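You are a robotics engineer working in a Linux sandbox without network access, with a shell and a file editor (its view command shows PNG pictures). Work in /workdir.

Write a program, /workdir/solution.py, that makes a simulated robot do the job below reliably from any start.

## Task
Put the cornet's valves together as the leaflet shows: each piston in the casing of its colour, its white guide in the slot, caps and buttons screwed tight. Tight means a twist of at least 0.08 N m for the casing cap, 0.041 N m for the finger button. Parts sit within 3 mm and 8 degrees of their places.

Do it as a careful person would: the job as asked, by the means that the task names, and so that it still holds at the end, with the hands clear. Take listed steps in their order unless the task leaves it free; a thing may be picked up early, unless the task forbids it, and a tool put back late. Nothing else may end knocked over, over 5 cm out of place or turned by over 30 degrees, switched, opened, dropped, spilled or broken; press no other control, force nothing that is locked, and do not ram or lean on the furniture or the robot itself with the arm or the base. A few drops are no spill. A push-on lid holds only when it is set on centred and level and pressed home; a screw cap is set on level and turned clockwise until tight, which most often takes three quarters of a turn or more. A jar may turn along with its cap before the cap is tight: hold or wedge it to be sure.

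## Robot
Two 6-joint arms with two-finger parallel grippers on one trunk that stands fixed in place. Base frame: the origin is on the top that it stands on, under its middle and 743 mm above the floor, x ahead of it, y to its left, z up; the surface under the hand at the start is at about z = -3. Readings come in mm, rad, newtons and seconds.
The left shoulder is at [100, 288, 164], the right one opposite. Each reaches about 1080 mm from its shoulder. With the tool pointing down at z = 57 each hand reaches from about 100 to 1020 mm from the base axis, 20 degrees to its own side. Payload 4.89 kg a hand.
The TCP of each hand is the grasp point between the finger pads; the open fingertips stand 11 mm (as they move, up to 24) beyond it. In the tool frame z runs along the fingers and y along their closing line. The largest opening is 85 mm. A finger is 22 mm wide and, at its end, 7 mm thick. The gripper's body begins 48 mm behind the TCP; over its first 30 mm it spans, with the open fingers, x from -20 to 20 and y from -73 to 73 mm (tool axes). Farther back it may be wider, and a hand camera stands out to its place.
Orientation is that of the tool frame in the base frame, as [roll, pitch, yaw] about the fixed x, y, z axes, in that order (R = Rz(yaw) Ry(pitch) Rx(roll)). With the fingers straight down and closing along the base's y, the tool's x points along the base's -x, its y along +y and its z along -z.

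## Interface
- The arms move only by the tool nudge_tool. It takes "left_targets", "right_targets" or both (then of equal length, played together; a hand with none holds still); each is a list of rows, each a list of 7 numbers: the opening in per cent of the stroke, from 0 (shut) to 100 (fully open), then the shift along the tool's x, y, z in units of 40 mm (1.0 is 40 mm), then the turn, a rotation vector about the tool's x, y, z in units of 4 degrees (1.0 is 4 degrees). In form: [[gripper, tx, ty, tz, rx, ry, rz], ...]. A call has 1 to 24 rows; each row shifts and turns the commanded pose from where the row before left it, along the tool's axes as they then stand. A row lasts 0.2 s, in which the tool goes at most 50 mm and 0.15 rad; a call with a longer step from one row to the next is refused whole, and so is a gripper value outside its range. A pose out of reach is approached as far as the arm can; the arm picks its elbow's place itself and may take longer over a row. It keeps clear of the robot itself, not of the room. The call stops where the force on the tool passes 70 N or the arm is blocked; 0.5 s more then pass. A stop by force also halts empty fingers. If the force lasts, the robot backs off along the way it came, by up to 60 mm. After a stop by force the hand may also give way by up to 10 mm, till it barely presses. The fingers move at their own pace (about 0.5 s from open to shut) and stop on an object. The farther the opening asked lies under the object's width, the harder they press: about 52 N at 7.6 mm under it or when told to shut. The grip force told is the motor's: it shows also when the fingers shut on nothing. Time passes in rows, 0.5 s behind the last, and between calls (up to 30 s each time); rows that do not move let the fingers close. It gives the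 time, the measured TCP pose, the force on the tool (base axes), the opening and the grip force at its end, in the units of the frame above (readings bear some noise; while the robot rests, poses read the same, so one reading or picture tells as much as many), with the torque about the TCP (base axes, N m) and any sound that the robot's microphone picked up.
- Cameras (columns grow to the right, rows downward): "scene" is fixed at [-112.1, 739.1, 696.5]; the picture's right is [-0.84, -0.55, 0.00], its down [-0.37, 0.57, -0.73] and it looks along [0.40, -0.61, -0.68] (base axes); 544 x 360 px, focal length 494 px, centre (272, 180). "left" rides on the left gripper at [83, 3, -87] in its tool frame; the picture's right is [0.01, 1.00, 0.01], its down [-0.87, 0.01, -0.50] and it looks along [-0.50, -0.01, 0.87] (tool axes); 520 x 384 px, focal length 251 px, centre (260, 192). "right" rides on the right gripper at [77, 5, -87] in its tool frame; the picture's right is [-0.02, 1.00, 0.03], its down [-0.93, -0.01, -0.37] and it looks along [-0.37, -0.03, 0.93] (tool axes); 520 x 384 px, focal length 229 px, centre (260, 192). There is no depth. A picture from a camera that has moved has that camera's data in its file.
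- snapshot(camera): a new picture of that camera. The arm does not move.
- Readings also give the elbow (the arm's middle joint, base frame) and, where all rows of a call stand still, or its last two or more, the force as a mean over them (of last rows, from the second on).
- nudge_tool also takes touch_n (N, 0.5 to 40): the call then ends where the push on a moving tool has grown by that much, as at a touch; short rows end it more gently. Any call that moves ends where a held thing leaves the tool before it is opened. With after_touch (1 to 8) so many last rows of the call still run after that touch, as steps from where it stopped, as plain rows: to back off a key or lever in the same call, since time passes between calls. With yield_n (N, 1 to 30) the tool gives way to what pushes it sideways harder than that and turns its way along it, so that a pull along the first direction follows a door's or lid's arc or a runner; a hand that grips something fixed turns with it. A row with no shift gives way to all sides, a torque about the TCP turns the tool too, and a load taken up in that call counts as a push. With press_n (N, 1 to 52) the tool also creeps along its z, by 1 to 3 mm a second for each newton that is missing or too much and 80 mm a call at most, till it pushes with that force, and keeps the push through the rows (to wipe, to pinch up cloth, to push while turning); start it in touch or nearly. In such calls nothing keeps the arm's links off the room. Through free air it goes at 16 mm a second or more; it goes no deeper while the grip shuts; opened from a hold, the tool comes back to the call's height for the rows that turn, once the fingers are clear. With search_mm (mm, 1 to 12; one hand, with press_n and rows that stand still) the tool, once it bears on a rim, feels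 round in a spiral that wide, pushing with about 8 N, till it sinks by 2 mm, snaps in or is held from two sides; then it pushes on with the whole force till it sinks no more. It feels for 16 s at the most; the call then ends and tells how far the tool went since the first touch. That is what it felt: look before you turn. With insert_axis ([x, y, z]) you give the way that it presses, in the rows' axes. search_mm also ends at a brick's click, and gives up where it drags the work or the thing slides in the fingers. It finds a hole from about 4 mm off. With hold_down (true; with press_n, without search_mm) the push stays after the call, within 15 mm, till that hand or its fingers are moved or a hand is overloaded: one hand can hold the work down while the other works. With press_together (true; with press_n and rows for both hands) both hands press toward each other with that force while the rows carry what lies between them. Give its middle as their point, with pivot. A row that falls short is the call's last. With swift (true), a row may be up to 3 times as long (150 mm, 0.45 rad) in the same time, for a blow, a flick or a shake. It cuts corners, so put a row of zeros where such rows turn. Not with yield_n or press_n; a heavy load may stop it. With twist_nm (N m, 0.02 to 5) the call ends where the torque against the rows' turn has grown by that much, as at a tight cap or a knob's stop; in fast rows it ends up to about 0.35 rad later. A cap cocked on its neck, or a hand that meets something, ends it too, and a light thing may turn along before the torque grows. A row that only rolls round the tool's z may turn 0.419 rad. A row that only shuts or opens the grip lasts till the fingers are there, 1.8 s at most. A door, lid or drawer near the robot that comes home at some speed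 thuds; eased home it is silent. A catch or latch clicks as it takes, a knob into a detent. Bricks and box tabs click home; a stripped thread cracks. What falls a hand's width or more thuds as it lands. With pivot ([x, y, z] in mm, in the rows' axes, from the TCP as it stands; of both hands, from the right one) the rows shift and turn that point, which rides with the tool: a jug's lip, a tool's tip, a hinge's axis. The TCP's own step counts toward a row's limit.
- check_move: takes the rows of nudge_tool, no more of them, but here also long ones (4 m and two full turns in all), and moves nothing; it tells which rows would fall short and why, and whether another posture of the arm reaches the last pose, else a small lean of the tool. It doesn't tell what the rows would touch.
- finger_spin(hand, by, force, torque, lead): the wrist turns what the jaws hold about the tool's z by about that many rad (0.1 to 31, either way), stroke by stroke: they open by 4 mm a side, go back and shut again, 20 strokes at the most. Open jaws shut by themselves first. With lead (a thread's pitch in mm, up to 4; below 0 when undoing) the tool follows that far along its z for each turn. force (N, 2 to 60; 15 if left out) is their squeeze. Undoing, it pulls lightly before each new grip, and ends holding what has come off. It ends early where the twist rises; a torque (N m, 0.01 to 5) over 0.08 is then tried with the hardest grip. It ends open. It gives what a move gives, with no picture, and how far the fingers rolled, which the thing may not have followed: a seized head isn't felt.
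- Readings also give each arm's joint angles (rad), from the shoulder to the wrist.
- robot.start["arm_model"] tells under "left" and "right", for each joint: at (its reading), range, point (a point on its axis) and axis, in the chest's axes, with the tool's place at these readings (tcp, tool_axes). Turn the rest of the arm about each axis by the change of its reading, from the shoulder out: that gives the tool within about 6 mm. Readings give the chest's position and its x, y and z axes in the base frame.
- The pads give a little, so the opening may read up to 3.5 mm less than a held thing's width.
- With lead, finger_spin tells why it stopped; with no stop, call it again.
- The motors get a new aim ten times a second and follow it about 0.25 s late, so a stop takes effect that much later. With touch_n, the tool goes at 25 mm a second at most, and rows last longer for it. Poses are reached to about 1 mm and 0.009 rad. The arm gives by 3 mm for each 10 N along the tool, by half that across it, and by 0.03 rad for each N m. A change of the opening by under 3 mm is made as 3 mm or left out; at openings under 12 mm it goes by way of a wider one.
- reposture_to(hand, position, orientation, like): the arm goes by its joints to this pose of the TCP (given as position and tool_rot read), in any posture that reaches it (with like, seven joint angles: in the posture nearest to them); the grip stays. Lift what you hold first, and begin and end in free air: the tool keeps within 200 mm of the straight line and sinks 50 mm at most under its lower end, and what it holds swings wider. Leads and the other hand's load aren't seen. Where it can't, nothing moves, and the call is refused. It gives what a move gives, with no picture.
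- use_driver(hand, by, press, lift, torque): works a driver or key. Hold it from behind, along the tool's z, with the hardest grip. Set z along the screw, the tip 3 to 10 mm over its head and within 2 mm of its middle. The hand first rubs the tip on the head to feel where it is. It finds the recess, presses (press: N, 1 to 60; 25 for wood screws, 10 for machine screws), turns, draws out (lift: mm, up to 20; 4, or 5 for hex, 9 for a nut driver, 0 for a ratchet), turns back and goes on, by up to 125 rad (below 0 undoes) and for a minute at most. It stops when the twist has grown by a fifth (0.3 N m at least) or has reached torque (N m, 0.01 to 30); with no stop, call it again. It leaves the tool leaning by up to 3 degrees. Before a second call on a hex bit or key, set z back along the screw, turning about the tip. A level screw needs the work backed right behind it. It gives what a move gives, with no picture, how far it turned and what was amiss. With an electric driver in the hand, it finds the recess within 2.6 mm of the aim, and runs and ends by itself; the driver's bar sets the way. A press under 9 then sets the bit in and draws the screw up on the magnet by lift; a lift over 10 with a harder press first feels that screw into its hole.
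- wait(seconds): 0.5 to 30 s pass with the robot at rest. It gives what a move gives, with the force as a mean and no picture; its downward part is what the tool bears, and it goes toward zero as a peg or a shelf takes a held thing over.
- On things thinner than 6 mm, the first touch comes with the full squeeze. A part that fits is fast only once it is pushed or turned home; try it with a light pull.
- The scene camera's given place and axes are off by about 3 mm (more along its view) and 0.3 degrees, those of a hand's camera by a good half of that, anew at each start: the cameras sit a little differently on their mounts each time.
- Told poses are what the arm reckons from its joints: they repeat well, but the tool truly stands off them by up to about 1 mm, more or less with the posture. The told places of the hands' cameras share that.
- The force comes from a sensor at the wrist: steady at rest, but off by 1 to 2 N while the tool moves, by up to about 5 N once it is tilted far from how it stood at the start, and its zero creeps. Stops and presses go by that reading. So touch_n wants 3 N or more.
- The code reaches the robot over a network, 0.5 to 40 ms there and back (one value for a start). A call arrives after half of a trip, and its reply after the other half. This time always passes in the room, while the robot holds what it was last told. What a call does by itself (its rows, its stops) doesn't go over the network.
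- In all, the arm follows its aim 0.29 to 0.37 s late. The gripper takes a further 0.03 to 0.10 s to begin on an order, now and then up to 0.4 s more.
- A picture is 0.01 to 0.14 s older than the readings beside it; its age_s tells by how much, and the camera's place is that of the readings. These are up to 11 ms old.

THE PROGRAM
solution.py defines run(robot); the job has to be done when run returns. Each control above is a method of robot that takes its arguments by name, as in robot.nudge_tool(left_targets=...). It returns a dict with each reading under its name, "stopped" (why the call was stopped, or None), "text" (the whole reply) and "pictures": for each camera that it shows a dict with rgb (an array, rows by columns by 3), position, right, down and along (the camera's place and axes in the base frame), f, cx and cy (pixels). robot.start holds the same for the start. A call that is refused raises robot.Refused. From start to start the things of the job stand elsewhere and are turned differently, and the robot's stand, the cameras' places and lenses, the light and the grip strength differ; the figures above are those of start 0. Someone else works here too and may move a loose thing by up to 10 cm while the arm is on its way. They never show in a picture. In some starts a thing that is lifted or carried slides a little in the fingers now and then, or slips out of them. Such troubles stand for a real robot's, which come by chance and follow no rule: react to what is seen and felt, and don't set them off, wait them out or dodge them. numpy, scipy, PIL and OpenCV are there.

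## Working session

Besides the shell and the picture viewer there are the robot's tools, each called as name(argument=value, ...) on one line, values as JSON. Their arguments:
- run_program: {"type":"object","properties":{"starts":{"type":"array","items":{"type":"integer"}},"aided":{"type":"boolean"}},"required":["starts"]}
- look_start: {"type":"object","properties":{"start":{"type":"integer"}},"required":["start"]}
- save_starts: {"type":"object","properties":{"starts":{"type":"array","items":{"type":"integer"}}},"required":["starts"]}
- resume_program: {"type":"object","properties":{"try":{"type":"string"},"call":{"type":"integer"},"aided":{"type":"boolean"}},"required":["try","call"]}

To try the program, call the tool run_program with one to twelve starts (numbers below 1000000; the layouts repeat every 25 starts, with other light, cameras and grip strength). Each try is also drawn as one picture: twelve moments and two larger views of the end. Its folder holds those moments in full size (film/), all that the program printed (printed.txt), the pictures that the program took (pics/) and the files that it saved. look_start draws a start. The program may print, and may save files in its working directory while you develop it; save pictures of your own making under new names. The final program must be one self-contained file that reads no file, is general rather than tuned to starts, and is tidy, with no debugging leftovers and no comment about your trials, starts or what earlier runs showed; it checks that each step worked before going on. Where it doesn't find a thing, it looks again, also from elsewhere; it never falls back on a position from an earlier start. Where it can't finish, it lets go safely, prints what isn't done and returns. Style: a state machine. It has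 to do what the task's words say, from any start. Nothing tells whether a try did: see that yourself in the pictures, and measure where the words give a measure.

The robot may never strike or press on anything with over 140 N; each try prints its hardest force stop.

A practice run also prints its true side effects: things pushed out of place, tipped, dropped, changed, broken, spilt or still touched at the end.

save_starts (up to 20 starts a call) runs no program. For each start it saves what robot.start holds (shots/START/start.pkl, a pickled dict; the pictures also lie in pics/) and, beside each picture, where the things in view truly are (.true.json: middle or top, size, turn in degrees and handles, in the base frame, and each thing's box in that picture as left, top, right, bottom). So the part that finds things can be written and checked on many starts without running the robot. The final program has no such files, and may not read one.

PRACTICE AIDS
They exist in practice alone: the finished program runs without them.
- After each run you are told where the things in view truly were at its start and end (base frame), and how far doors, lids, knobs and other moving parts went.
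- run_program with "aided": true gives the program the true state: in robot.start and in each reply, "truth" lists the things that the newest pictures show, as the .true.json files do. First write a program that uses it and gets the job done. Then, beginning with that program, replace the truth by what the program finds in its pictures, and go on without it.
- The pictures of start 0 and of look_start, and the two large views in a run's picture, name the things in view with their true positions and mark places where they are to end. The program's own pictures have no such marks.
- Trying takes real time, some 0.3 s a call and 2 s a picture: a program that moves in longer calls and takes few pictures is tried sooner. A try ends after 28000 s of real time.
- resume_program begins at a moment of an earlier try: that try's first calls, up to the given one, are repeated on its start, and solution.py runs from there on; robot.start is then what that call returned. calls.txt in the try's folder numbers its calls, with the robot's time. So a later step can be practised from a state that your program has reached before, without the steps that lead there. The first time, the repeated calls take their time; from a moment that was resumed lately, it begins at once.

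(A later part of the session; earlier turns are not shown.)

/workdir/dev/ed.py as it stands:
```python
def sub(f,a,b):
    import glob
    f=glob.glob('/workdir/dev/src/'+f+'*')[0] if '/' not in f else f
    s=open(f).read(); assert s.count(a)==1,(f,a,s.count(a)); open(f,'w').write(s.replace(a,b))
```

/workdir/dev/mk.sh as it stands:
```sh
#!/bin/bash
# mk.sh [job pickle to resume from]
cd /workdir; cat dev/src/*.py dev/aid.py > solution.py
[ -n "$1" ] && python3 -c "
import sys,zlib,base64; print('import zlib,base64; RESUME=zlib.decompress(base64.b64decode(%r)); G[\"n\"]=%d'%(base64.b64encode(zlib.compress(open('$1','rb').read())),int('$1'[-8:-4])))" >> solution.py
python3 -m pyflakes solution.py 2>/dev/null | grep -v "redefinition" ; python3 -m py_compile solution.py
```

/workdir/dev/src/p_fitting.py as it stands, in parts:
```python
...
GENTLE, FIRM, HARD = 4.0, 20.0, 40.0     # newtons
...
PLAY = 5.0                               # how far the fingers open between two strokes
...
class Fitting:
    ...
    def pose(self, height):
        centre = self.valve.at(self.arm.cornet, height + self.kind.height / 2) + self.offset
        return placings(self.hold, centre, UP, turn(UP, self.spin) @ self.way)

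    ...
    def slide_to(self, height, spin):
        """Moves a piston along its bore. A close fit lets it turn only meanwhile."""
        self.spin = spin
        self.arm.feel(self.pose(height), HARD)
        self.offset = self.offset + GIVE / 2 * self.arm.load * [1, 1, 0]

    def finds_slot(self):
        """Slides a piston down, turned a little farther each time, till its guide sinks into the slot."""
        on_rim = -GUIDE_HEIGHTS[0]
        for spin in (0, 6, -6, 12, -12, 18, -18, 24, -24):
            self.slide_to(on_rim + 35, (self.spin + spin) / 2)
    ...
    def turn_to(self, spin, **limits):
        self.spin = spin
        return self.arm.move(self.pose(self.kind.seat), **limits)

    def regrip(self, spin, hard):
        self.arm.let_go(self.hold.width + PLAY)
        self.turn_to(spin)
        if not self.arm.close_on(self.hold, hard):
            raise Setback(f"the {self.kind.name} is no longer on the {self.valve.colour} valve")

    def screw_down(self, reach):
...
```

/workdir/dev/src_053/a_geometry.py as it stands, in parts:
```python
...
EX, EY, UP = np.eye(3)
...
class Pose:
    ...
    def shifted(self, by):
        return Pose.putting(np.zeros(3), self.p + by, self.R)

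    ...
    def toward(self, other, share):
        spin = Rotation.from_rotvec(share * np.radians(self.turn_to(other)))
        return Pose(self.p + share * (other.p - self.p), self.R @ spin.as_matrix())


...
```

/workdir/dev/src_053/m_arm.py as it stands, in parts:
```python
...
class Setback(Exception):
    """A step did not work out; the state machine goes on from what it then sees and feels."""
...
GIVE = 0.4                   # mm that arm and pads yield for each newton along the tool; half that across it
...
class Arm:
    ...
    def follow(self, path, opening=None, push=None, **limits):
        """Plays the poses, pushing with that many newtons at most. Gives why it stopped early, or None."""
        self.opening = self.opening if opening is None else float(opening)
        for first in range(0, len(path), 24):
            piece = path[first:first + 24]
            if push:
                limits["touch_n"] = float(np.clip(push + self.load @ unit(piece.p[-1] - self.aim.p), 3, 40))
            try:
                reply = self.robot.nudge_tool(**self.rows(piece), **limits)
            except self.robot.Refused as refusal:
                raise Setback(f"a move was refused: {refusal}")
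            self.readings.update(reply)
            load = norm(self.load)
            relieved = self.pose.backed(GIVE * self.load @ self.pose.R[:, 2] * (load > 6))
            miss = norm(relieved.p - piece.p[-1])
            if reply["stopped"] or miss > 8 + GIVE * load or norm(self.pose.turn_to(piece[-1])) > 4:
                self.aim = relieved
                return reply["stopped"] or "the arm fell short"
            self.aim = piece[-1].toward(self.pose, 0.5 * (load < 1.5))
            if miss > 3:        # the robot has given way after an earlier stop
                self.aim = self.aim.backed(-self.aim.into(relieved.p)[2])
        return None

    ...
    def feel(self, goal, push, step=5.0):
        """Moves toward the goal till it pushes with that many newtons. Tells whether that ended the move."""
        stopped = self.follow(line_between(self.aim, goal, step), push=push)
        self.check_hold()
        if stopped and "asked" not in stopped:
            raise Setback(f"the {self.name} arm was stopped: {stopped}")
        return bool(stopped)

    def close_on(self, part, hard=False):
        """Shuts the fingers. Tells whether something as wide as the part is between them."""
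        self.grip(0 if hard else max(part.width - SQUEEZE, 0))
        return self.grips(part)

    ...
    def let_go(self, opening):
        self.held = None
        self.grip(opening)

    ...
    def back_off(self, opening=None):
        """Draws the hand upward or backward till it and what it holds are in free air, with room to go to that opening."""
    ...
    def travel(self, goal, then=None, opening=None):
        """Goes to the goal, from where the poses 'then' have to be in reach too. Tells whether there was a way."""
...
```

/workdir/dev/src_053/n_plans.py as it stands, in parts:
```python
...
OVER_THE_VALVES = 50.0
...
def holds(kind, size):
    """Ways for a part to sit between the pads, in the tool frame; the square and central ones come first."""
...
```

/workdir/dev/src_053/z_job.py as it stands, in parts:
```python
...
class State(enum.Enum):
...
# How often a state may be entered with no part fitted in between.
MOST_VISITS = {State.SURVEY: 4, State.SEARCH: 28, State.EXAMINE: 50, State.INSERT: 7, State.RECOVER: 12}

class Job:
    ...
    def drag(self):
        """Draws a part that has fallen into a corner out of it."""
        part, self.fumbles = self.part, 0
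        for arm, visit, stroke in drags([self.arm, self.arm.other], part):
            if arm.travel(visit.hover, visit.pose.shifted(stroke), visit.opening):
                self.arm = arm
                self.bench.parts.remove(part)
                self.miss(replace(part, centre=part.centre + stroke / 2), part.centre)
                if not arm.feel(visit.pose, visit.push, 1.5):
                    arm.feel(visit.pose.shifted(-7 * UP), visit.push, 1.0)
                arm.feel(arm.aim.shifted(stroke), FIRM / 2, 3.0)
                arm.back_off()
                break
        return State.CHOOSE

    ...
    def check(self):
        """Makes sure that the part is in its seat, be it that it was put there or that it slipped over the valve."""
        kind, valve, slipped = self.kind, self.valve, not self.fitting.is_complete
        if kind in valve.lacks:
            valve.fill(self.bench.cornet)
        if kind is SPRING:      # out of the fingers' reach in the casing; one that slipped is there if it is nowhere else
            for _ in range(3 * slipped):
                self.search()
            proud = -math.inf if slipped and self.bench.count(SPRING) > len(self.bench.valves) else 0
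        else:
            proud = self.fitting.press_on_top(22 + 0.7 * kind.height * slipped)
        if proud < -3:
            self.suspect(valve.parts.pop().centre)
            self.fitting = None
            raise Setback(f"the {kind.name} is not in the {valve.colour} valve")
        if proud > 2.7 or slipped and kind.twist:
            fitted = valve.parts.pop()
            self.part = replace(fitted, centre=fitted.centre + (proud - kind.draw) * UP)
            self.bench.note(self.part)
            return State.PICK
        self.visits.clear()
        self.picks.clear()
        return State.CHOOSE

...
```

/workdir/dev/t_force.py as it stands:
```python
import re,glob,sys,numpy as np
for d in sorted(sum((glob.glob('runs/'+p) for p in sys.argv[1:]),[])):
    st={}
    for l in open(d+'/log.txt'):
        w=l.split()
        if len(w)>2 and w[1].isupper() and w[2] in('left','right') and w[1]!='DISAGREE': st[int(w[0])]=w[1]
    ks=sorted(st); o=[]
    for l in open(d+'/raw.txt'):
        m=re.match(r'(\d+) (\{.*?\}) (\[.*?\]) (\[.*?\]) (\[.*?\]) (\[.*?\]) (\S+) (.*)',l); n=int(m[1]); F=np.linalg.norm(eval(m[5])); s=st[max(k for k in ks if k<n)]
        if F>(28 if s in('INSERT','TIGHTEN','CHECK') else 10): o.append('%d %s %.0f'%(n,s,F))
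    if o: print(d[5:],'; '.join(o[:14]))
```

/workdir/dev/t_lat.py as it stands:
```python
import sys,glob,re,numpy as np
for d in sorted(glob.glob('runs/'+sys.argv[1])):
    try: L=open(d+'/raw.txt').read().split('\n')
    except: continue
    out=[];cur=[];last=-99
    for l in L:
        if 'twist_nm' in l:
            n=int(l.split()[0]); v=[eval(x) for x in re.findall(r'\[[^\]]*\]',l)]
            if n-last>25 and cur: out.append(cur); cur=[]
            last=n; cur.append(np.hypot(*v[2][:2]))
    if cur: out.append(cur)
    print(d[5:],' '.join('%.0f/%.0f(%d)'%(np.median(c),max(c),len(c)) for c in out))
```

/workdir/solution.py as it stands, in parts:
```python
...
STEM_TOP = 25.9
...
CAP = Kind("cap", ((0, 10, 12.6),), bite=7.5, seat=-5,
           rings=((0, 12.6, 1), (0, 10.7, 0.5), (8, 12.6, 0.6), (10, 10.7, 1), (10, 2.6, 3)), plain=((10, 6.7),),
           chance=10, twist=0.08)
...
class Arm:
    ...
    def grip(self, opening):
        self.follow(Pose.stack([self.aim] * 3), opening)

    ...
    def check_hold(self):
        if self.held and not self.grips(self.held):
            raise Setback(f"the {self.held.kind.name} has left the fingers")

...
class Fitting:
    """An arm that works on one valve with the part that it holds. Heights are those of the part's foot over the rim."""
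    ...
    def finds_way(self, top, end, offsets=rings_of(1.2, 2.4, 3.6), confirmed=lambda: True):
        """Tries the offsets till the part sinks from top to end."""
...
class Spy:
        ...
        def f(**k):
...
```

```bash
cd /workdir && cat dev/src/n_plans.py; grep -n "class Kind" -A48 dev/src/c_bench.py
```

```text
# --------------------------------------------------------------- planning how to take and put a part

ALL_ROUND = np.arange(0, 360, 15)
OVER_THE_VALVES = 50.0
AT_EASE = np.array([0.6, -0.3, 1.15, 0.85, math.pi / 2, 0.0])      # joint angles


@dataclass(frozen=True)
class Visit:
    """A pose at which the fingers close or open, and the free pose from which a straight move leads to it."""
    pose: Pose
    hover: Pose
    opening: float
    push: float = 4.0       # newtons at which that move counts as blocked

    def is_like(self, other):
        return norm(self.pose.p - other.pose.p) < 10 and norm(self.pose.turn_to(other.pose)) < 12


@functools.cache
def holds(kind, size):
    """Ways for a part to sit between the pads, in the tool frame; the square and central ones come first."""
    low, high, radius = kind.sections[-1]
    tip, usual, ranked = fingertip(2 * radius * size), kind.bite * size / 2, []
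    for lean, ahead, back in itertools.product(range(-170, 181, 10), (0, -2, 2, -4, 4, -7, 7, -9, 9), (usual, 6.5, 2.8, 1.6, 0.8, 0)):
        axis, pinch = turn(EY, lean) @ -UP, np.array([ahead, 0, tip - back])
        hold = Part(kind, size, pinch - (kind.height - kind.bite) / 2 * size * axis, axis)
        line = hold.at(np.arange(low, high, 0.25)[:, None])
        bite = np.count_nonzero((np.abs(line[:, 0]) < PAD_HALF_WIDTH) & (line[:, 2] < tip)) / 4
        if bite >= 6:
            ranked.append((abs(lean) + 3 * abs(ahead) + 3 * abs(back - usual), hold))
    return [hold for _, hold in sorted(ranked, key=lambda entry: entry[0])]


def placings(hold, centre, axis, ways):
    """Tool poses that give a held part this centre and axis and turn its guide, or else the closing line, these ways."""
    mark = EY if hold.guide is None else hold.guide
    return Pose.putting(hold.centre, centre, axes_round(axis, ways) @ axes_round(hold.axis, mark).T)


def working_hand(width, opening):
    """The room that the hand needs to close on a part; all but the pads get a margin."""
    spheres = np.concatenate([*finger_pieces(width), hand_spheres(opening)])
    return spheres + np.outer(spheres[:, 3] > 0, (0, 0, 0, 2))


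def visits(arm, poses, hold, solids, rise, spares=(14, 8)):
    """Those of the poses at which the hand has room to close or open round the part, the handiest first."""
    poses = poses[poses.R[:, 2, 2] < -0.45]
    for opening in (max(hold.width + spare, 13) for spare in spares):
        hand = working_hand(hold.width, opening)
        gaps = distance_to(solids, poses.out(hand[:, :3]), 55.0) - hand[:, 3]
        free = gaps.min(-1) > 1
        joints = joint_angles(arm.side, poses[free])
        if np.isnan(joints).any(-1).all():
            continue
        effort = np.log(1 + np.exp(-gaps[free] / 4).sum(-1)) + 0.5 * norm((joints - AT_EASE) * TRAVEL_WEIGHTS)
        order = np.argsort(effort)
        for pose in poses[free][order][arm.can_stand(joints[order], hand)]:
            overhangs = [solid for solid in solids if solid.bounds[0, 2] > pose.out(hold.top)[2]]
            for way in (UP, -pose.R[:, 2]):
                path = line_between(pose, pose.shifted(rise * way), 6)
                if (abs(way @ pose.R[:, 1]) < 0.1 and arm.clearance(path, hand, solids).min() > 1
                        and arm.clearance(path, hold.spheres(), overhangs).min() > 1
                        and arm.can_stand(joint_angles(arm.side, path[-1:]), hand)[0]):
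                    yield Visit(pose, path[-1], opening)
                    break
                if hold.kind is PISTON and hold.carried_by(pose).tilt < 20:     # it comes out of a hole
                    break
        poses = poses[~free]


def fittings(arm, hold, valve, solids):
    """Visits that bring a held part as near to its seat in the valve as the fingers can."""
    kind, cornet = hold.kind, arm.cornet
    if kind.twist and hold.tilt < 172 or kind is PISTON and hold.guide is None:
        return
    spins = np.array([SLOT] if kind is PISTON else [0, 180] if kind.twist else ALL_ROUND)
    for foot in {SPRING: (-20, -17), PISTON: (-61,)}.get(kind, (kind.seat,)):
        poses = placings(hold, valve.at(cornet, foot + kind.height / 2), UP, heading(cornet.yaw + spins))
        for visit in visits(arm, poses, hold, solids, (OVER_THE_VALVES - foot) * hold.size, (6,)):
            if norm((visit.hover.p - visit.pose.p)[:2]) < 0.1:
                yield visit


def free_spots(arm, part):
    """Empty places on the table where this arm can work from straight above, and the part has room to fall over."""
    bench = arm.bench
    spots = grid(np.arange(140, 520, 20), np.arange(-440, 441, 20), bench.level).reshape(-1, 3)
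    spots = spots[arm.can_stand(joint_angles(arm.side, Pose.putting(30 * UP, spots, tool_axes(0))), hand_spheres(FULL_OPENING))]
    room = distance_to(bench.solids(part)[1:], spots + 10 * UP, max(70.0, 1.25 * part.kind.height))
    worth = room - np.abs(norm((spots - arm_base(arm.side))[:, :2]) - 480) / 10
    chosen = []
    for spot in spots[np.argsort(-np.where(room > 35, worth, -np.inf))][:np.count_nonzero(room > 35)]:
        if len(chosen) < 3 and all(norm(spot - other) > 90 for other in chosen):
            chosen.append(spot)
    return chosen


# Ways to set a part down, the best first: its tilt, and its height over the table.
STANCES = ((0, 0), (0, 1.5), (0, 3), (0, 4.5), (90, 0), (90, 2.5), (100, 2.5), (100, 5), (120, 5), (180, 0), (180, 3))


def restings(arm, hold, stance, spots, solids):
    """Visits that set a held part down on one of the spots."""
    tilt, drop = stance
    closings, hand = heading(ALL_ROUND), working_hand(hold.width, hold.width + 8)
    axes = turn(closings, -tilt * np.sign(hold.axis[0] or 1)) @ UP
    for spot in spots:
        centres = spot + np.outer(resting_height(hold.kind, axes) * hold.size + drop, UP)
        poses = placings(replace(hold, guide=None), centres, axes, closings)
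        if arm.clearance(poses[0], hand, solids[:1]) < 1:
            return
        if 0 < tilt < 180:      # it has to lie so that the hand can then come at it from its top
            later = Pose.putting(25 * UP, spot + 25 * UP, tool_axes(bearing(axes), -55))
            poses = poses[arm.can_stand(joint_angles(arm.side, later), hand) & (arm.clearance(later, hand, solids) > 8)]
        yield from visits(arm, poses, hold, solids, 45)


def grasps(arms, part, valve, most=None):
    """Arms and visits that take a part: first so that it can be fitted at once, then so that it can be stood up."""
    bench, spares = arms[0].bench, (8,) if part.kind is PISTON else (14, 8)
    solids, sunk = bench.solids(part), bench.depth_in_floor(part) * UP
    closings = turn(part.axis, ALL_ROUND) @ unit(np.cross(part.axis, UP) + 1e-6 * EY)
    rise, takes = max(45, 0.9 * part.kind.height * part.size * part.axis[2]), []
    in_the_way = solids + [solid for solid in part.solids if solid.radius > part.width]
    for hold, arm in itertools.product(holds(part.kind, part.size)[:most], arms):
        poses = placings(hold, part.centre + sunk, part.axis, closings)
        for number, visit in enumerate(visits(arm, poses, hold, in_the_way, rise, spares)):
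            visit = replace(visit, pose=visit.pose.shifted(-sunk))
            if number == 0:
                takes.append((arm, hold, visit))
            fits = any(fittings(arm, part.seen_from(visit.pose), valve, solids))
            if fits:
                yield arm, visit
            if part.guide is None and (not fits or number == 2):
                break
    spots = {arm: free_spots(arm, part) for arm in arms}
    for stance, (arm, hold, visit) in itertools.product(STANCES, takes):
        if any(restings(arm, hold, stance, spots[arm], solids)):
            yield arm, visit
    if not most:
        yield from ((arm, visit) for arm in arms for visit in pinches(arm, part, in_the_way))


def pinches(arm, part, solids):
    """Visits at which just the pads' ends get at a part in a tight corner; the fingers may brush its sides."""
    low, high, _ = part.kind.sections[-1]
    opening = max(part.width + 4, 13)
    hand = np.concatenate([*finger_pieces(part.width), hand_spheres(opening)])
    least, most = np.array([(-200, 200), (-200, 200), (low + 2, high - 2), (-9, 9), (0, 6), (0, 1)]).T

    def approaches(rows, distances):
        spin, lean, along, ahead, back, climb = np.clip(rows, least, most).T
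        axes = turn(part.axis, spin) @ axes_round(-part.axis, across(part.axis)[0]) @ turn(EY, lean)
        poses = Pose.putting(np.c_[ahead, 0 * ahead, fingertip(part.width) - back], part.at(along[:, None]), axes)
        way = unit(-axes[..., 2] * (1 - np.outer(1 - climb, UP)))
        return [poses.shifted(distance * way) for distance in distances]

    def room(rows, distances=(0, 8, 16, 28)):
        return np.min([arm.clearance(poses, hand, solids) - distance / 12 for poses, distance in zip(approaches(rows, distances), distances)], 0)

    def worth(rows):
        stands = sum(arm.can_stand(joint_angles(arm.side, poses), hand) * 1 for poses in approaches(rows, (0, 28)))
        depth = np.minimum(rows[:, 4], 10 - np.abs(rows[:, 3])).clip(-9, 3)
        return np.minimum(room(rows), depth - 0.5) + 10 * (stands - 2) + 0.1 * depth

    seeds = np.random.default_rng(0).uniform(least, most, (12000, len(least)))
    seeds = seeds[approaches(seeds, (0,))[0].R[:, 2, 2] < -0.3]
    seeds = seeds[np.argsort(-room(seeds, (0,)))[:200]]
    for row, score in sorted((maximise(worth, seed, (6, 6, 1, 2, 1.5, 0.3)) for seed in seeds[np.argsort(-worth(seeds))[:4]]),
                             key=lambda found: -found[1]):
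        if score > (0.5 if part.kind is PISTON else -0.8):
            pose, hover = approaches(row[None], (0, 28))
            yield Visit(pose[0], hover[0], opening, push=15.0)


def drags(arms, part):
    """Arms and visits that set the shut fingertips on a part, with the stroke that then draws it toward free room."""
    solids, hand, outline = arms[0].bench.solids(part), working_hand(0, 0), part.spheres()[:, :3]
    walls = [solid for solid in solids if solid.bounds[1, 2] > outline[:, 2].min() + 4]
    doubt = np.clip(-distance_to(walls, outline).min(), 0, 6)       # where the part is, no wall can be
    strokes = 30 * heading(ALL_ROUND)
    crowding = sum(np.exp(-distance_to(walls, outline + share * strokes[:, None]) / 10).sum(-1) for share in (0.2, 0.6, 1))
    axes = tool_axes(*np.array(list(itertools.product(ALL_ROUND, (0, -15, 15, -30, 30, -50), (0, -20, 20)))).T)
    low, high, _ = max(part.kind.sections, key=lambda section: section[2])
    for stroke, beyond, share in itertools.product(strokes[np.argsort(crowding)[:5]], (12, 8, 5, 2), (0.5, 0.2, 0.8)):
        column = part.at(low + share * (high - low)) + np.outer(np.arange(0, 100, 0.5), UP)
        crest = column[distance_to(part.solids, column) < 0][-1]
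        heels = -np.sign(((UP + 0.2 * unit(stroke)) @ axes).round(3)) * (PAD_HALF_WIDTH, PAD_THICKNESS, fingertip(0))
        poses = Pose.putting(heels, crest - beyond * unit(stroke), axes)
        stages = [poses.shifted(by) for by in (15 * UP + stroke / 3, doubt * unit(stroke), stroke / 2, stroke)]
        room = np.min([Arm.clearance(stage, hand, solids) for stage in stages], 0)
        order = np.argsort(4 * axes[:, 2, 2] - np.minimum(room, 4))
        order = order[room[order] > 1]
        for arm in arms:
            in_reach = np.all([arm.can_stand(joint_angles(arm.side, stage[order]), hand) for stage in stages], 0)
            yield from ((arm, Visit(poses[best], stages[0][best], 0.0), stroke) for best in order[in_reach][:1])
6:class Kind:
7-    name: str
8-    sections: tuple         # (from, to, radius) along the axis, from the foot; the fingers take the last
9-    bite: float             # how far the fingertips then reach below the part's top
10-    seat: float             # height of the foot over the casing's rim when it is fitted
11-    rings: tuple            # (height, radius, weight) of the circles that show as edges
12-    plain: tuple = ()       # (height, radius) of circles on faces without any edge
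13-    chance: float = 0.0     # the evidence for it that clutter gives
14-    twist: float = 0.0      # N m that count as tight
15-    draw: float = 0.0       # how far its thread then has drawn it below that seat
16-    rests: tuple = (0, 90, 180)     # the tilts with which it stays on a flat top
17-
18-    @property
19-    def height(self):
20-        return self.sections[-1][1]
21-
22-
23-STEM_TOP = 25.9
24-SPRING = Kind("spring", ((0, 36, 7.4),), bite=11, seat=STEM_TOP - 130,
25-              rings=((0, 7.3, 1), (36, 7.3, 1)), chance=2)
26-PISTON = Kind("piston", ((0, 64, 8.3), (64, 94, 2.3)), bite=28, seat=STEM_TOP - 94,
27-              rings=((0, 8.3, 1), (45.5, 8.3, 1), (64, 7.8, 1), (94, 2, 2)), plain=((52, 8.3), (57, 8.3)))
28-CAP = Kind("cap", ((0, 10, 12.6),), bite=7.5, seat=-5,
29-           rings=((0, 12.6, 1), (0, 10.7, 0.5), (8, 12.6, 0.6), (10, 10.7, 1), (10, 2.6, 3)), plain=((10, 6.7),),
30-           chance=10, twist=0.08)
31-BUTTON = Kind("button", ((0, 6, 4.2), (6, 14, 8.5)), bite=8.5, seat=STEM_TOP - 3.6,
32-              rings=((0, 4.1, 1), (0, 2, 1), (6, 8.4, 1), (14, 7.6, 1.3)), plain=((14, 3.5),),
33-              twist=0.041, draw=1.2, rests=(0, 52, 90, 180))
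34-ORDER = (SPRING, PISTON, CAP, BUTTON)
35-SMALL_KINDS = (SPRING, CAP, BUTTON)
36-CONVINCING = 9.0
37-HUES = {"red": 35, "green": 135, "blue": -108}
38-
39-CASING_PLACES, RIM_HEIGHT, BORE, NECK = (27.0, 0.0, -27.0), 133.5, 9.1, 10.7
40-SLOT = 180.0                # the way that the casings' slots face, from the cornet's x
41-GUIDE_RADIUS, GUIDE_HEIGHTS = 9.6, (58.5, 60.0, 61.5, 63.0)
42-RACK_PLACES, RACK_FLOOR = (-55.0, 0.0, 55.0), 12.0
43-CORNET_BOARD = ((-60, -180, 0), (60, 180, 12))
44-RACK_BOARD = ((-95, -93, 0), (95, 37, 8))
45-TRAY_BOARD = ((-95, -65, 0), (95, 65, 8))
46-CORNET_BLOCKS = (((-29, -45, 11), (29, 45, 37)), ((21, -125, 11), (50, -105, 76)))
47-RACK_PEGS, TRAY_PEGS = ((-60, 4.5, 13),), ((30, 9.3, 3), (-30, 4.5, 10))    # rows of three: y, radius, height
48-RACK_BLOCK = ((-80, -16, 7), (80, 16, 35))
49-RACK_LEDGES = tuple(((start, -16, 7), (end, 16, 35)) for start, end in ((-80, -64), (-46, -9), (9, 46), (64, 80)))
50-CORNET_TUBES = (
51-    ((-24, 178, 96, 13), (-24, 165, 96, 12), (-24, 150, 96, 7), (-23, -122, 96, 6), (-23, -139, 88, 6),
52-     (-23, -145, 73, 6), (-23, -145, 56, 6), (-23, -138, 41, 6), (-23, -122, 35, 6), (-22, -88, 35, 6),
53-     (-10, -66, 38, 6), (0, -50, 43, 6), (0, -38, 44, 6)),
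54-    ((0, -38, 57, 6), (0, -111, 57, 6), (0, -119, 67, 6), (0, -111, 77, 6), (0, -38, 77, 6)),
```

```bash
cd /workdir/dev && cat ed.py && PYTHONPATH=. python3 - <<'E'
from ed import sub
sub('m_','''            self.aim = piece[-1].toward(self.pose, 0.5 * (load < 1.5))
''','''            at_aim = load < 1.5 and opening is None     # when the fingers let go, the arm stays where it was held
            self.aim = piece[-1].toward(self.pose, 0.5 * at_aim)
''')
sub('p_','''        self.arm.feel(self.pose(height), HARD)
        self.offset = self.offset + GIVE / 2 * self.arm.load * [1, 1, 0]
''','''        self.arm.feel(self.pose(height), HARD)
        self.give_way(1.0)

    def give_way(self, share):
        """Has the next move take that share of the sideways load off the part."""
        self.offset = self.offset + share * GIVE / 2 * self.arm.load * [1, 1, 0]
''')
sub('p_','''        self.arm.let_go(self.hold.width + PLAY)
        self.turn_to(spin)
        if not self.arm.close_on(self.hold, hard):
            raise Setback(f"the {self.kind.name} is no longer on the {self.valve.colour} valve")
''','''        self.give_way(0.4)
        self.arm.let_go(self.hold.width + PLAY)
        self.turn_to(spin)
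        if not self.arm.close_on(self.hold, hard):
            raise Setback(f"the {self.kind.name} is no longer on the {self.valve.colour} valve")
        self.give_way(0.4)

    def come_round(self):
        """Brings the open fingers round the part, which sits on the valve."""
        self.hold, self.offset, self.spin, self.is_complete = holds(self.kind, self.size)[0], np.zeros(3), 0.0, False
        seat = self.pose(self.kind.seat)
        if not self.arm.travel(self.pose(OVER_THE_VALVES), seat, self.visit.opening) or self.arm.feel(seat, FIRM / 2, 3.0):
            raise Setback(f"the fingers do not get round the {self.valve.colour} valve's {self.kind.name}")
        self.idle_twist = self.twist

    def is_on_thread(self):
        """Tries the part with a light pull."""
        return self.kind.twist and self.arm.feel(self.arm.aim.shifted(15 * UP), FIRM / 2, 1.5)
''')
sub('z_','''        if proud > 2.7 or slipped and kind.twist:
            fitted = valve.parts.pop()
            self.part = replace(fitted, centre=fitted.centre + (proud - kind.draw) * UP)
''','''        if kind.twist and (slipped or proud > 2.7):
            self.fitting.come_round()
            valve.parts.pop()
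            return State.TIGHTEN
        if proud > 2.7:
            fitted = valve.parts.pop()
            self.part = replace(fitted, centre=fitted.centre + proud * UP)
''')
sub('z_','''        arm.back_off()
        arm.other.back_off()
''','''        if arm.held and at_valve and self.fitting.is_on_thread():
            arm.let_go(self.fitting.visit.opening)
        arm.back_off()
        arm.other.back_off()
''')
sub('z_','State.INSERT: 7, ','State.INSERT: 7, State.TIGHTEN: 6, ')
E
grep -n "def fill" -B12 -A10 src/c_bench.py
```

```text
def sub(f,a,b):
    import glob
    f=glob.glob('/workdir/dev/src/'+f+'*')[0] if '/' not in f else f
    s=open(f).read(); assert s.count(a)==1,(f,a,s.count(a)); open(f,'w').write(s.replace(a,b))
154-    place: float            # along the cornet
155-    colour: str
156-    parts: list = field(default_factory=list)
157-
158-    @property
159-    def lacks(self):
160-        return ORDER[len(self.parts):]
161-
162-    def at(self, cornet, height):
163-        """The point of the casing's axis at a nominal height over its rim."""
164-        return cornet.at((0, self.place, RIM_HEIGHT + height))
165-
166:    def fill(self, cornet):
167-        """Takes the next part to be in its seat."""
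168-        kind = self.lacks[0]
169-        self.parts.append(Part(kind, cornet.size, self.at(cornet, kind.seat + kind.height / 2), colour=self.colour,
170-                               guide=heading(cornet.yaw + SLOT) if kind is PISTON else None))
171-
172-
173-class Bench:
174-    """What is known of the table and of everything that stands on it."""
175-
176-    def __init__(self):
```

```bash
cd /workdir && ls runs/054_start100/job*.pkl && dev/mk.sh runs/054_start100/job0401.pkl && cat > dev/inj1.py <<'E'

DONE=set()
def once(k):
    if k in DONE: return False
    DONE.add(k); return True
_t=Fitting.tighten; _i=Fitting.insert
def t(f):
    global MOST_TURN
    k=(f.kind.name,f.valve.colour)
    MOST_TURN=300 if k in(('cap','red'),('button','red')) and once(k) else 1600
    return _t(f)
def i(f):
    k=(f.kind.name,f.valve.colour)
    if k==('cap','blue') and once(k):
        f.finds_way(STEM_TOP, STEM_TOP - CAP.height - 2); f.arm.grip(f.hold.width+6); f.arm.check_hold()
    r=_i(f)
    if k==('button','blue') and once(k): f.arm.grip(f.hold.width+6); f.arm.check_hold()
    if k in(('cap','green'),('button','green')) and once(k): return False
    return r
Fitting.tighten=t; Fitting.insert=i
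E
cat dev/inj1.py >> solution.py; python3 -m py_compile solution.py
```

```text
runs/054_start100/job0130.pkl
runs/054_start100/job0164.pkl
runs/054_start100/job0198.pkl
runs/054_start100/job0231.pkl
runs/054_start100/job0281.pkl
runs/054_start100/job0331.pkl
runs/054_start100/job0401.pkl
```

resume_program(try="054_start100", call=401, aided=true)

```text
start 100: the program ran to its end; ended at 2316 s after 837 calls; force stops 0; side effects: none; picture: runs/055_start100/film.png
truly, at the start (base frame, mm): valve spring middle [365.0, 354.0, 25.0], turned 161.0 degrees; red piston middle [270.0, 401.0, 61.0], turned -62.0 degrees; valve spring middle [381.0, 183.0, 17.0], turned -51.0 degrees; green piston middle [330.0, 396.0, 61.0], turned -147.0 degrees; valve spring middle [288.0, 321.0, 25.0], turned -89.0 degrees; blue piston middle [211.0, 408.0, 61.0], turned -77.0 degrees; casing cap middle [299.0, 188.0, 3.0], turned 28.0 degrees; finger button middle [345.0, -57.0, 5.0], turned 66.0 degrees; casing cap middle [345.0, 101.0, 3.0], turned -167.0 degrees; casing cap middle [91.0, 96.0, 3.0], turned -67.0 degrees; finger button middle [168.0, -165.0, 13.0], turned 169.0 degrees; leaflet middle [510.0, 26.0, 130.0], turned -101.0 degrees
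truly, at the end (base frame, mm): casing cap middle [198.0, 128.0, 142.0], turned 180.0 degrees; finger button middle [198.0, 127.0, 172.0], turned -60.0 degrees; casing cap middle [192.0, 70.0, 142.0], turned 49.0 degrees; finger button middle [191.0, 69.0, 172.0], turned 47.0 degrees; casing cap middle [195.0, 99.0, 142.0], turned 100.0 degrees; finger button middle [195.0, 98.0, 172.0], turned 66.0 degrees
Setback: the cap of the red valve does not get tight.
Setback: the cap has left the fingers.
Setback: the cap does not go to its seat in the green valve.
Setback: the button of the red valve does not get tight.
Setback: the button has left the fingers.
Setback: the button does not go to its seat in the green valve.
The valves are put together.
```

```bash
cd /workdir && grep -v "views\|  rec \|DISAGREE" runs/055_start100/log.txt | cut -c1-200; python3 dev/t_lat.py '055*'; python3 dev/t_force.py '055*'
```

```text
401 CHOOSE cap red cap[298.3 186.6   3. ] T2 s63
401 EXAMINE left t698 cpu1 mem107
422 PICK left t733 cpu7 mem207
427   close True 27.30 27.33 20.7 [-0.7  0.5  0.7]
428 CARRY left t752 cpu7 mem207
430 INSERT left t755 cpu7 mem207
432   sinks True to 13.90 at 11.7 [0. 0.] 0.00 [-0.2 -0.2 -0.1]
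435   sinks False to -5.00 at -1.9* [0. 0.] 0.00 [ 2.7 -0.5 -0.7]
438   sinks False to -5.00 at 0.8* [0.1 0.9] 0.00 [ 2.4 -2.8 -0.6]
441   sinks False to -5.00 at 1.1* [-0.7  0.5] 0.00 [ 4.7 -1.7 -1. ]
444   sinks False to -5.00 at 1.1* [-0.8 -0.4] 0.00 [ 7.1 -0.1 -0.8]
447   sinks False to -5.00 at 0.9* [-0.1 -0.9] 0.00 [ 3.1  3.5 -0.8]
450   sinks False to -5.00 at 1.1* [ 0.7 -0.5] 0.00 [-0.5  3.  -0.6]
452   sinks True to -5.00 at -3.0* [0.8 0.4] 0.00 [ 0.4 -0.4  0.3]
452 TIGHTEN left t784 cpu7 mem207
452   range 34
453   range 34
473   screwed 339.78 None -33.92 0.04
473   tw 20/0 30/-0 30/-0 10/0 20/-0 20/1
473 !! Setback: the cap of the red valve does not get tight.
473 RECOVER left t832 cpu7 mem207
476 CHECK left t836 cpu7 mem207
481    proud -0.04 True [-0.2 -0.5  0.8] 13.20
482    proud -0.14 True [0.3 0.  1.7] 10.00
488    proud -7.68 False [ 0.1 -0.2  1.3] 33.20
488 TIGHTEN left t857 cpu7 mem207
488   range 34
489   range 34
519   screwed 465.19 0.29 -26.04 0.01
519 !! The red valve's cap is tight at 0.29 N m.
519   tw 20/-0 30/0 20/-0 30/0 30/0 20/-0 10/-0 -70*/0
519 RELEASE left t924 cpu8 mem207
521 CHECK left t927 cpu8 mem207
526    proud -0.94 True [0.  0.5 1.1] 13.50
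527 CHOOSE cap blue cap[344.  100.3   3.4] T4 s54
527 EXAMINE left t938 cpu8 mem207
547 PICK left t967 cpu14 mem256
554   close True 26.70 27.33 16.3 [-0.9  1.   3.3]
555 CARRY left t989 cpu14 mem256
557 INSERT left t992 cpu14 mem256
559   sinks True to 13.90 at 12.4 [0. 0.] 0.00 [-0.7 -0.1  0.1]
560 !! Setback: the cap has left the fingers.
560 RECOVER left t999 cpu14 mem256
561 CHECK left t1000 cpu14 mem256
566    proud 0.56 True [0.3 0.  1. ] 12.40
567    proud 0.86 True [0.4 0.  2.7] 12.70
573    proud -7.98 False [0.3 0.7 0.8] 33.50
573 TIGHTEN left t1020 cpu14 mem256
573   range 37
574   range 37
625   screwed 835.99 0.29 11.20 0.04
625 !! The blue valve's cap is tight at 0.29 N m.
625   tw 10/0 30/-0 30/-0 50/0 10/0 20/1 30/0 10/0 10/0 0/0 10/0 40/-0 -50*/-0
625 RELEASE left t1135 cpu14 mem256
627 CHECK left t1139 cpu14 mem256
632    proud -0.94 True [0.3 0.  1.3] 13.50
633 CHOOSE cap green cap[90.6 95.1  5.2] T6 s54
633 EXAMINE left t1148 cpu14 mem256
652 PICK left t1177 cpu21 mem259
657   close True 27.30 27.33 20.8 [-0.2  0.9  0.6]
658 CARRY left t1197 cpu21 mem259
660 INSERT left t1200 cpu21 mem259
662   sinks True to 13.90 at 12.7 [0. 0.] 0.00 [0.2 0.2 0.8]
665   sinks False to -5.00 at -0.9* [0. 0.] 0.00 [2.  0.  0.2]
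668   sinks False to -5.00 at 0.2* [0.1 0.9] 0.00 [ 1.1 -1.   0.4]
671   sinks False to -5.00 at 0.2* [-0.7  0.5] 0.00 [ 2.7  0.2 -0.2]
674   sinks False to -5.00 at 0.2* [-0.8 -0.4] 0.00 [ 2.6  2.2 -0.1]
677   sinks False to -5.00 at 0.2* [-0.1 -0.9] 0.00 [ 2.8  3.8 -0.2]
680   sinks False to -5.00 at 0.1* [ 0.7 -0.5] 0.00 [0.3 0.2 0.5]
682   sinks True to -5.00 at -3.7* [0.8 0.4] 0.00 [0.4 0.1 0.9]
682 !! Setback: the cap does not go to its seat in the green valve.
682 RECOVER left t1230 cpu21 mem259
684 SET_DOWN left t1234 cpu21 mem259
689 CHOOSE cap green cap[320.  20.   3.] T0 s60
689 EXAMINE left t1246 cpu22 mem259
708 PICK left t1271 cpu28 mem264
713   close True 27.30 27.33 20.6 [-0.4  1.   0.4]
714 CARRY left t1288 cpu29 mem264
716 INSERT left t1290 cpu29 mem264
718   sinks True to 13.90 at 12.0 [0. 0.] 0.00 [0.3 0.  1.2]
721   sinks False to -5.00 at -1.7* [0. 0.] 0.00 [ 1.1 -0.8  0.3]
724   sinks False to -5.00 at 0.6* [0.1 0.9] 0.00 [-0.2 -0.5  0.8]
727   sinks False to -5.00 at 0.8* [-0.7  0.5] 0.00 [ 3.7 -2.6 -0.3]
730   sinks False to -5.00 at 0.7* [-0.8 -0.4] 0.00 [3.3 0.5 0.3]
733   sinks False to -5.00 at 0.8* [-0.1 -0.9] 0.00 [ 2.4  4.  -0.5]
736   sinks False to -5.00 at 0.4* [ 0.7 -0.5] 0.00 [0.  0.1 0.1]
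738   sinks True to -5.00 at -3.7* [0.8 0.4] 0.00 [ 0.8 -1.7  0.1]
738 TIGHTEN left t1319 cpu29 mem264
738   range 22
739   range 23
812   screwed 812.93 0.37 -9.81 0.00
812 !! The green valve's cap is tight at 0.37 N m.
812   tw 20/0 20/1 -10/0 20/0 0/0 10/0 30/-0 20/0 30/0 10/0 20/0 20/0 10/0 10/0 0/0 0/0 -10/0 20/-0 -60*/0
812 RELEASE left t1454 cpu29 mem264
814 CHECK left t1459 cpu29 mem264
819    proud -1.14 True [-0.3 -0.1  0.1] 13.20
820 CHOOSE button red button[346.9 -55.8   7.4] T19 s44
820 EXAMINE right t1468 cpu29 mem264
843 PICK right t1510 cpu35 mem265
848   close True 18.40 18.43 20.2 [ 0.9  0.3 -0.7]
849 CARRY right t1528 cpu35 mem265
851 INSERT right t1530 cpu35 mem265
853   sinks True to 22.30 at 22.0* [0. 0.] 0.00 [-0.2  0.4  1. ]
857   on stem True
857 TIGHTEN right t1540 cpu35 mem265
857   range 45
858   range 45
874   screwed 360.21 None -45.15 -0.05
874   tw -40/-1 -20/-1 -30/-1 -50/-2 -30/-1
874 !! Setback: the button of the red valve does not get tight.
874 RECOVER right t1585 cpu35 mem265
877 CHECK right t1589 cpu35 mem265
882    proud -1.31 True [-0.3 -0.7  2.1] 0.00
883    proud -1.31 True [ 0.3 -0.2  3.1] 0.00
888    proud -9.69 False [-0.6 -0.2  0.7] 24.80
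888 TIGHTEN right t1608 cpu35 mem265
888   range 45
889   range 45
917   screwed 445.34 0.23 36.11 -0.01
917 !! The red valve's button is tight at 0.23 N m.
917   tw -20/-1 -20/-1 -20/-1 -10/-1 -10/-0 -40*/-1 -10*/-1
917 RELEASE right t1674 cpu36 mem265
919 CHECK right t1676 cpu36 mem265
923    proud -2.21 True [0.7 0.2 1.3] 0.00
924 CHOOSE button blue button[ 167.1 -164.4   12.1] T1 s40
924 EXAMINE right t1685 cpu36 mem265
965 CHOOSE button blue button[ 88.3 -98.4   5.7] T0 s39
965 EXAMINE right t1749 cpu51 mem265
984 PICK right t1793 cpu59 mem275
989   close True 18.10 18.43 16.7 [ 1.3  1.4 -0.5]
990 CARRY right t1822 cpu69 mem275
990 SET_DOWN right t1822 cpu69 mem275
996 CHOOSE button blue button[320.  -20.    5.2] T0 s41
996 EXAMINE right t1838 cpu70 mem275
1015 PICK right t1868 cpu76 mem275
1022   close True 18.10 18.43 20.5 [ 0.9  0.6 -0.3]
1023 CARRY right t1891 cpu76 mem275
1025 INSERT right t1893 cpu76 mem275
1027   sinks True to 22.30 at 21.9* [0. 0.] 0.00 [0.4 0.6 0.5]
1031   on stem True
1032 !! Setback: the button has left the fingers.
1032 RECOVER right t1903 cpu76 mem275
1033 CHECK right t1904 cpu76 mem275
1038    proud -0.41 True [ 0.  -0.1  1.5] 0.00
1039    proud -0.41 True [0.  0.1 4.1] 0.00
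1044    proud -9.09 False [-0.7 -0.2  0.7] 24.80
1044 TIGHTEN right t1921 cpu76 mem275
1044   range 45
1045   range 45
1096   screwed 819.30 0.18 19.14 -0.01
1096 !! The blue valve's button is tight at 0.18 N m.
1096   tw -10/-1 0/-1 -20/-1 -20/-1 -10/-1 -10/-0 -30/-1 -10/-0 -20/-0 -30/-1 -80*/-1
1096 RELEASE right t2037 cpu77 mem275
1098 CHECK right t2040 cpu77 mem275
1102    proud -2.11 True [ 0.3 -0.4  1.1] 0.00
1103 CHOOSE button green button[ 200.9 -208.5   12.1] T0 s22
1103 EXAMINE right t2048 cpu77 mem275
1122 PICK right t2076 cpu84 mem275
1127   close True 18.40 18.43 16.7 [ 0.7  1.1 -0.2]
1128 CARRY right t2092 cpu84 mem275
1130 INSERT right t2096 cpu84 mem275
1132   sinks True to 22.30 at 21.9 [0. 0.] 0.00 [-1.5  0.2  3. ]
1136   on stem True
1136 !! Setback: the button does not go to its seat in the green valve.
1136 RECOVER right t2104 cpu84 mem275
1138 SET_DOWN right t2108 cpu84 mem275
1143 CHOOSE button green button[320.  -20.    5.2] T0 s41
1143 EXAMINE right t2119 cpu84 mem275
1163 PICK right t2152 cpu90 mem275
1170   close True 18.10 18.43 16.8 [0.4 1.1 0.1]
1171 CARRY right t2175 cpu90 mem275
1173 INSERT right t2178 cpu90 mem275
1175   sinks True to 22.30 at 22.0 [0. 0.] 0.00 [ 0.9 -1.   2.6]
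1179   on stem True
1179 TIGHTEN right t2186 cpu90 mem275
1179   range 39
1180   range 39
1229   screwed 794.06 0.14 18.17 -0.01
1229 !! The green valve's button is tight at 0.14 N m.
1229   tw -10/7 -20/-0 -10/-0 0/-1 -30/-1 -20/-0 0/0 -10/-0 0/-0 -40/-0 0/-0 -10*/-0
1229 RELEASE right t2300 cpu90 mem275
1231 CHECK right t2303 cpu90 mem275
1235    proud -2.11 True [-0.2  0.6  1.2] 0.00
1236 CHOOSE button red button[319.4 -20.8   4.7] T0 s35
1236 FINISH right t2311 cpu90 mem275
1236 RECOVER right t2311 cpu90 mem275
1236 RECOVER right t2311 cpu90 mem275
1236 RECOVER right t2311 cpu90 mem275
1238 !! The valves are put together.
055_start100 1/7(14) 1/4(13) 1/6(19) 1/4(12) 1/5(11) 1/4(12)
```

```bash
cd /workdir
rm -rf dev/src_055 && cp -r dev/src dev/src_055 && dev/mk.sh && grep -c "DONE=set" solution.py; diff dev/src_053 dev/src | head -80
```

```text
0
diff dev/src_053/m_arm.py dev/src/m_arm.py
86c86,87
<             self.aim = piece[-1].toward(self.pose, 0.5 * (load < 1.5))
---
>             at_aim = load < 1.5 and opening is None     # when the fingers let go, the arm stays where it was held
>             self.aim = piece[-1].toward(self.pose, 0.5 * at_aim)
diff dev/src_053/p_fitting.py dev/src/p_fitting.py
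83c83,87
<         self.offset = self.offset + GIVE / 2 * self.arm.load * [1, 1, 0]
---
>         self.give_way(1.0)
> 
>     def give_way(self, share):
>         """Has the next move take that share of the sideways load off the part."""
>         self.offset = self.offset + share * GIVE / 2 * self.arm.load * [1, 1, 0]
142a147
>         self.give_way(0.4)
146a152,164
>         self.give_way(0.4)
> 
>     def come_round(self):
>         """Brings the open fingers round the part, which sits on the valve."""
>         self.hold, self.offset, self.spin, self.is_complete = holds(self.kind, self.size)[0], np.zeros(3), 0.0, False
>         seat = self.pose(self.kind.seat)
>         if not self.arm.travel(self.pose(OVER_THE_VALVES), seat, self.visit.opening) or self.arm.feel(seat, FIRM / 2, 3.0):
>             raise Setback(f"the fingers do not get round the {self.valve.colour} valve's {self.kind.name}")
>         self.idle_twist = self.twist
> 
>     def is_on_thread(self):
>         """Tries the part with a light pull."""
>         return self.kind.twist and self.arm.feel(self.arm.aim.shifted(15 * UP), FIRM / 2, 1.5)
diff dev/src_053/z_job.py dev/src/z_job.py
31c31
< MOST_VISITS = {State.SURVEY: 4, State.SEARCH: 28, State.EXAMINE: 50, State.INSERT: 7, State.RECOVER: 12}
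---
> MOST_VISITS = {State.SURVEY: 4, State.SEARCH: 28, State.EXAMINE: 50, State.INSERT: 7, State.TIGHTEN: 6, State.RECOVER: 12}
319c319,323
<         if proud > 2.7 or slipped and kind.twist:
---
>         if kind.twist and (slipped or proud > 2.7):
>             self.fitting.come_round()
>             valve.parts.pop()
>             return State.TIGHTEN
>         if proud > 2.7:
321c325
<             self.part = replace(fitted, centre=fitted.centre + (proud - kind.draw) * UP)
---
>             self.part = replace(fitted, centre=fitted.centre + proud * UP)
337a342,343
>         if arm.held and at_valve and self.fitting.is_on_thread():
>             arm.let_go(self.fitting.visit.opening)
```

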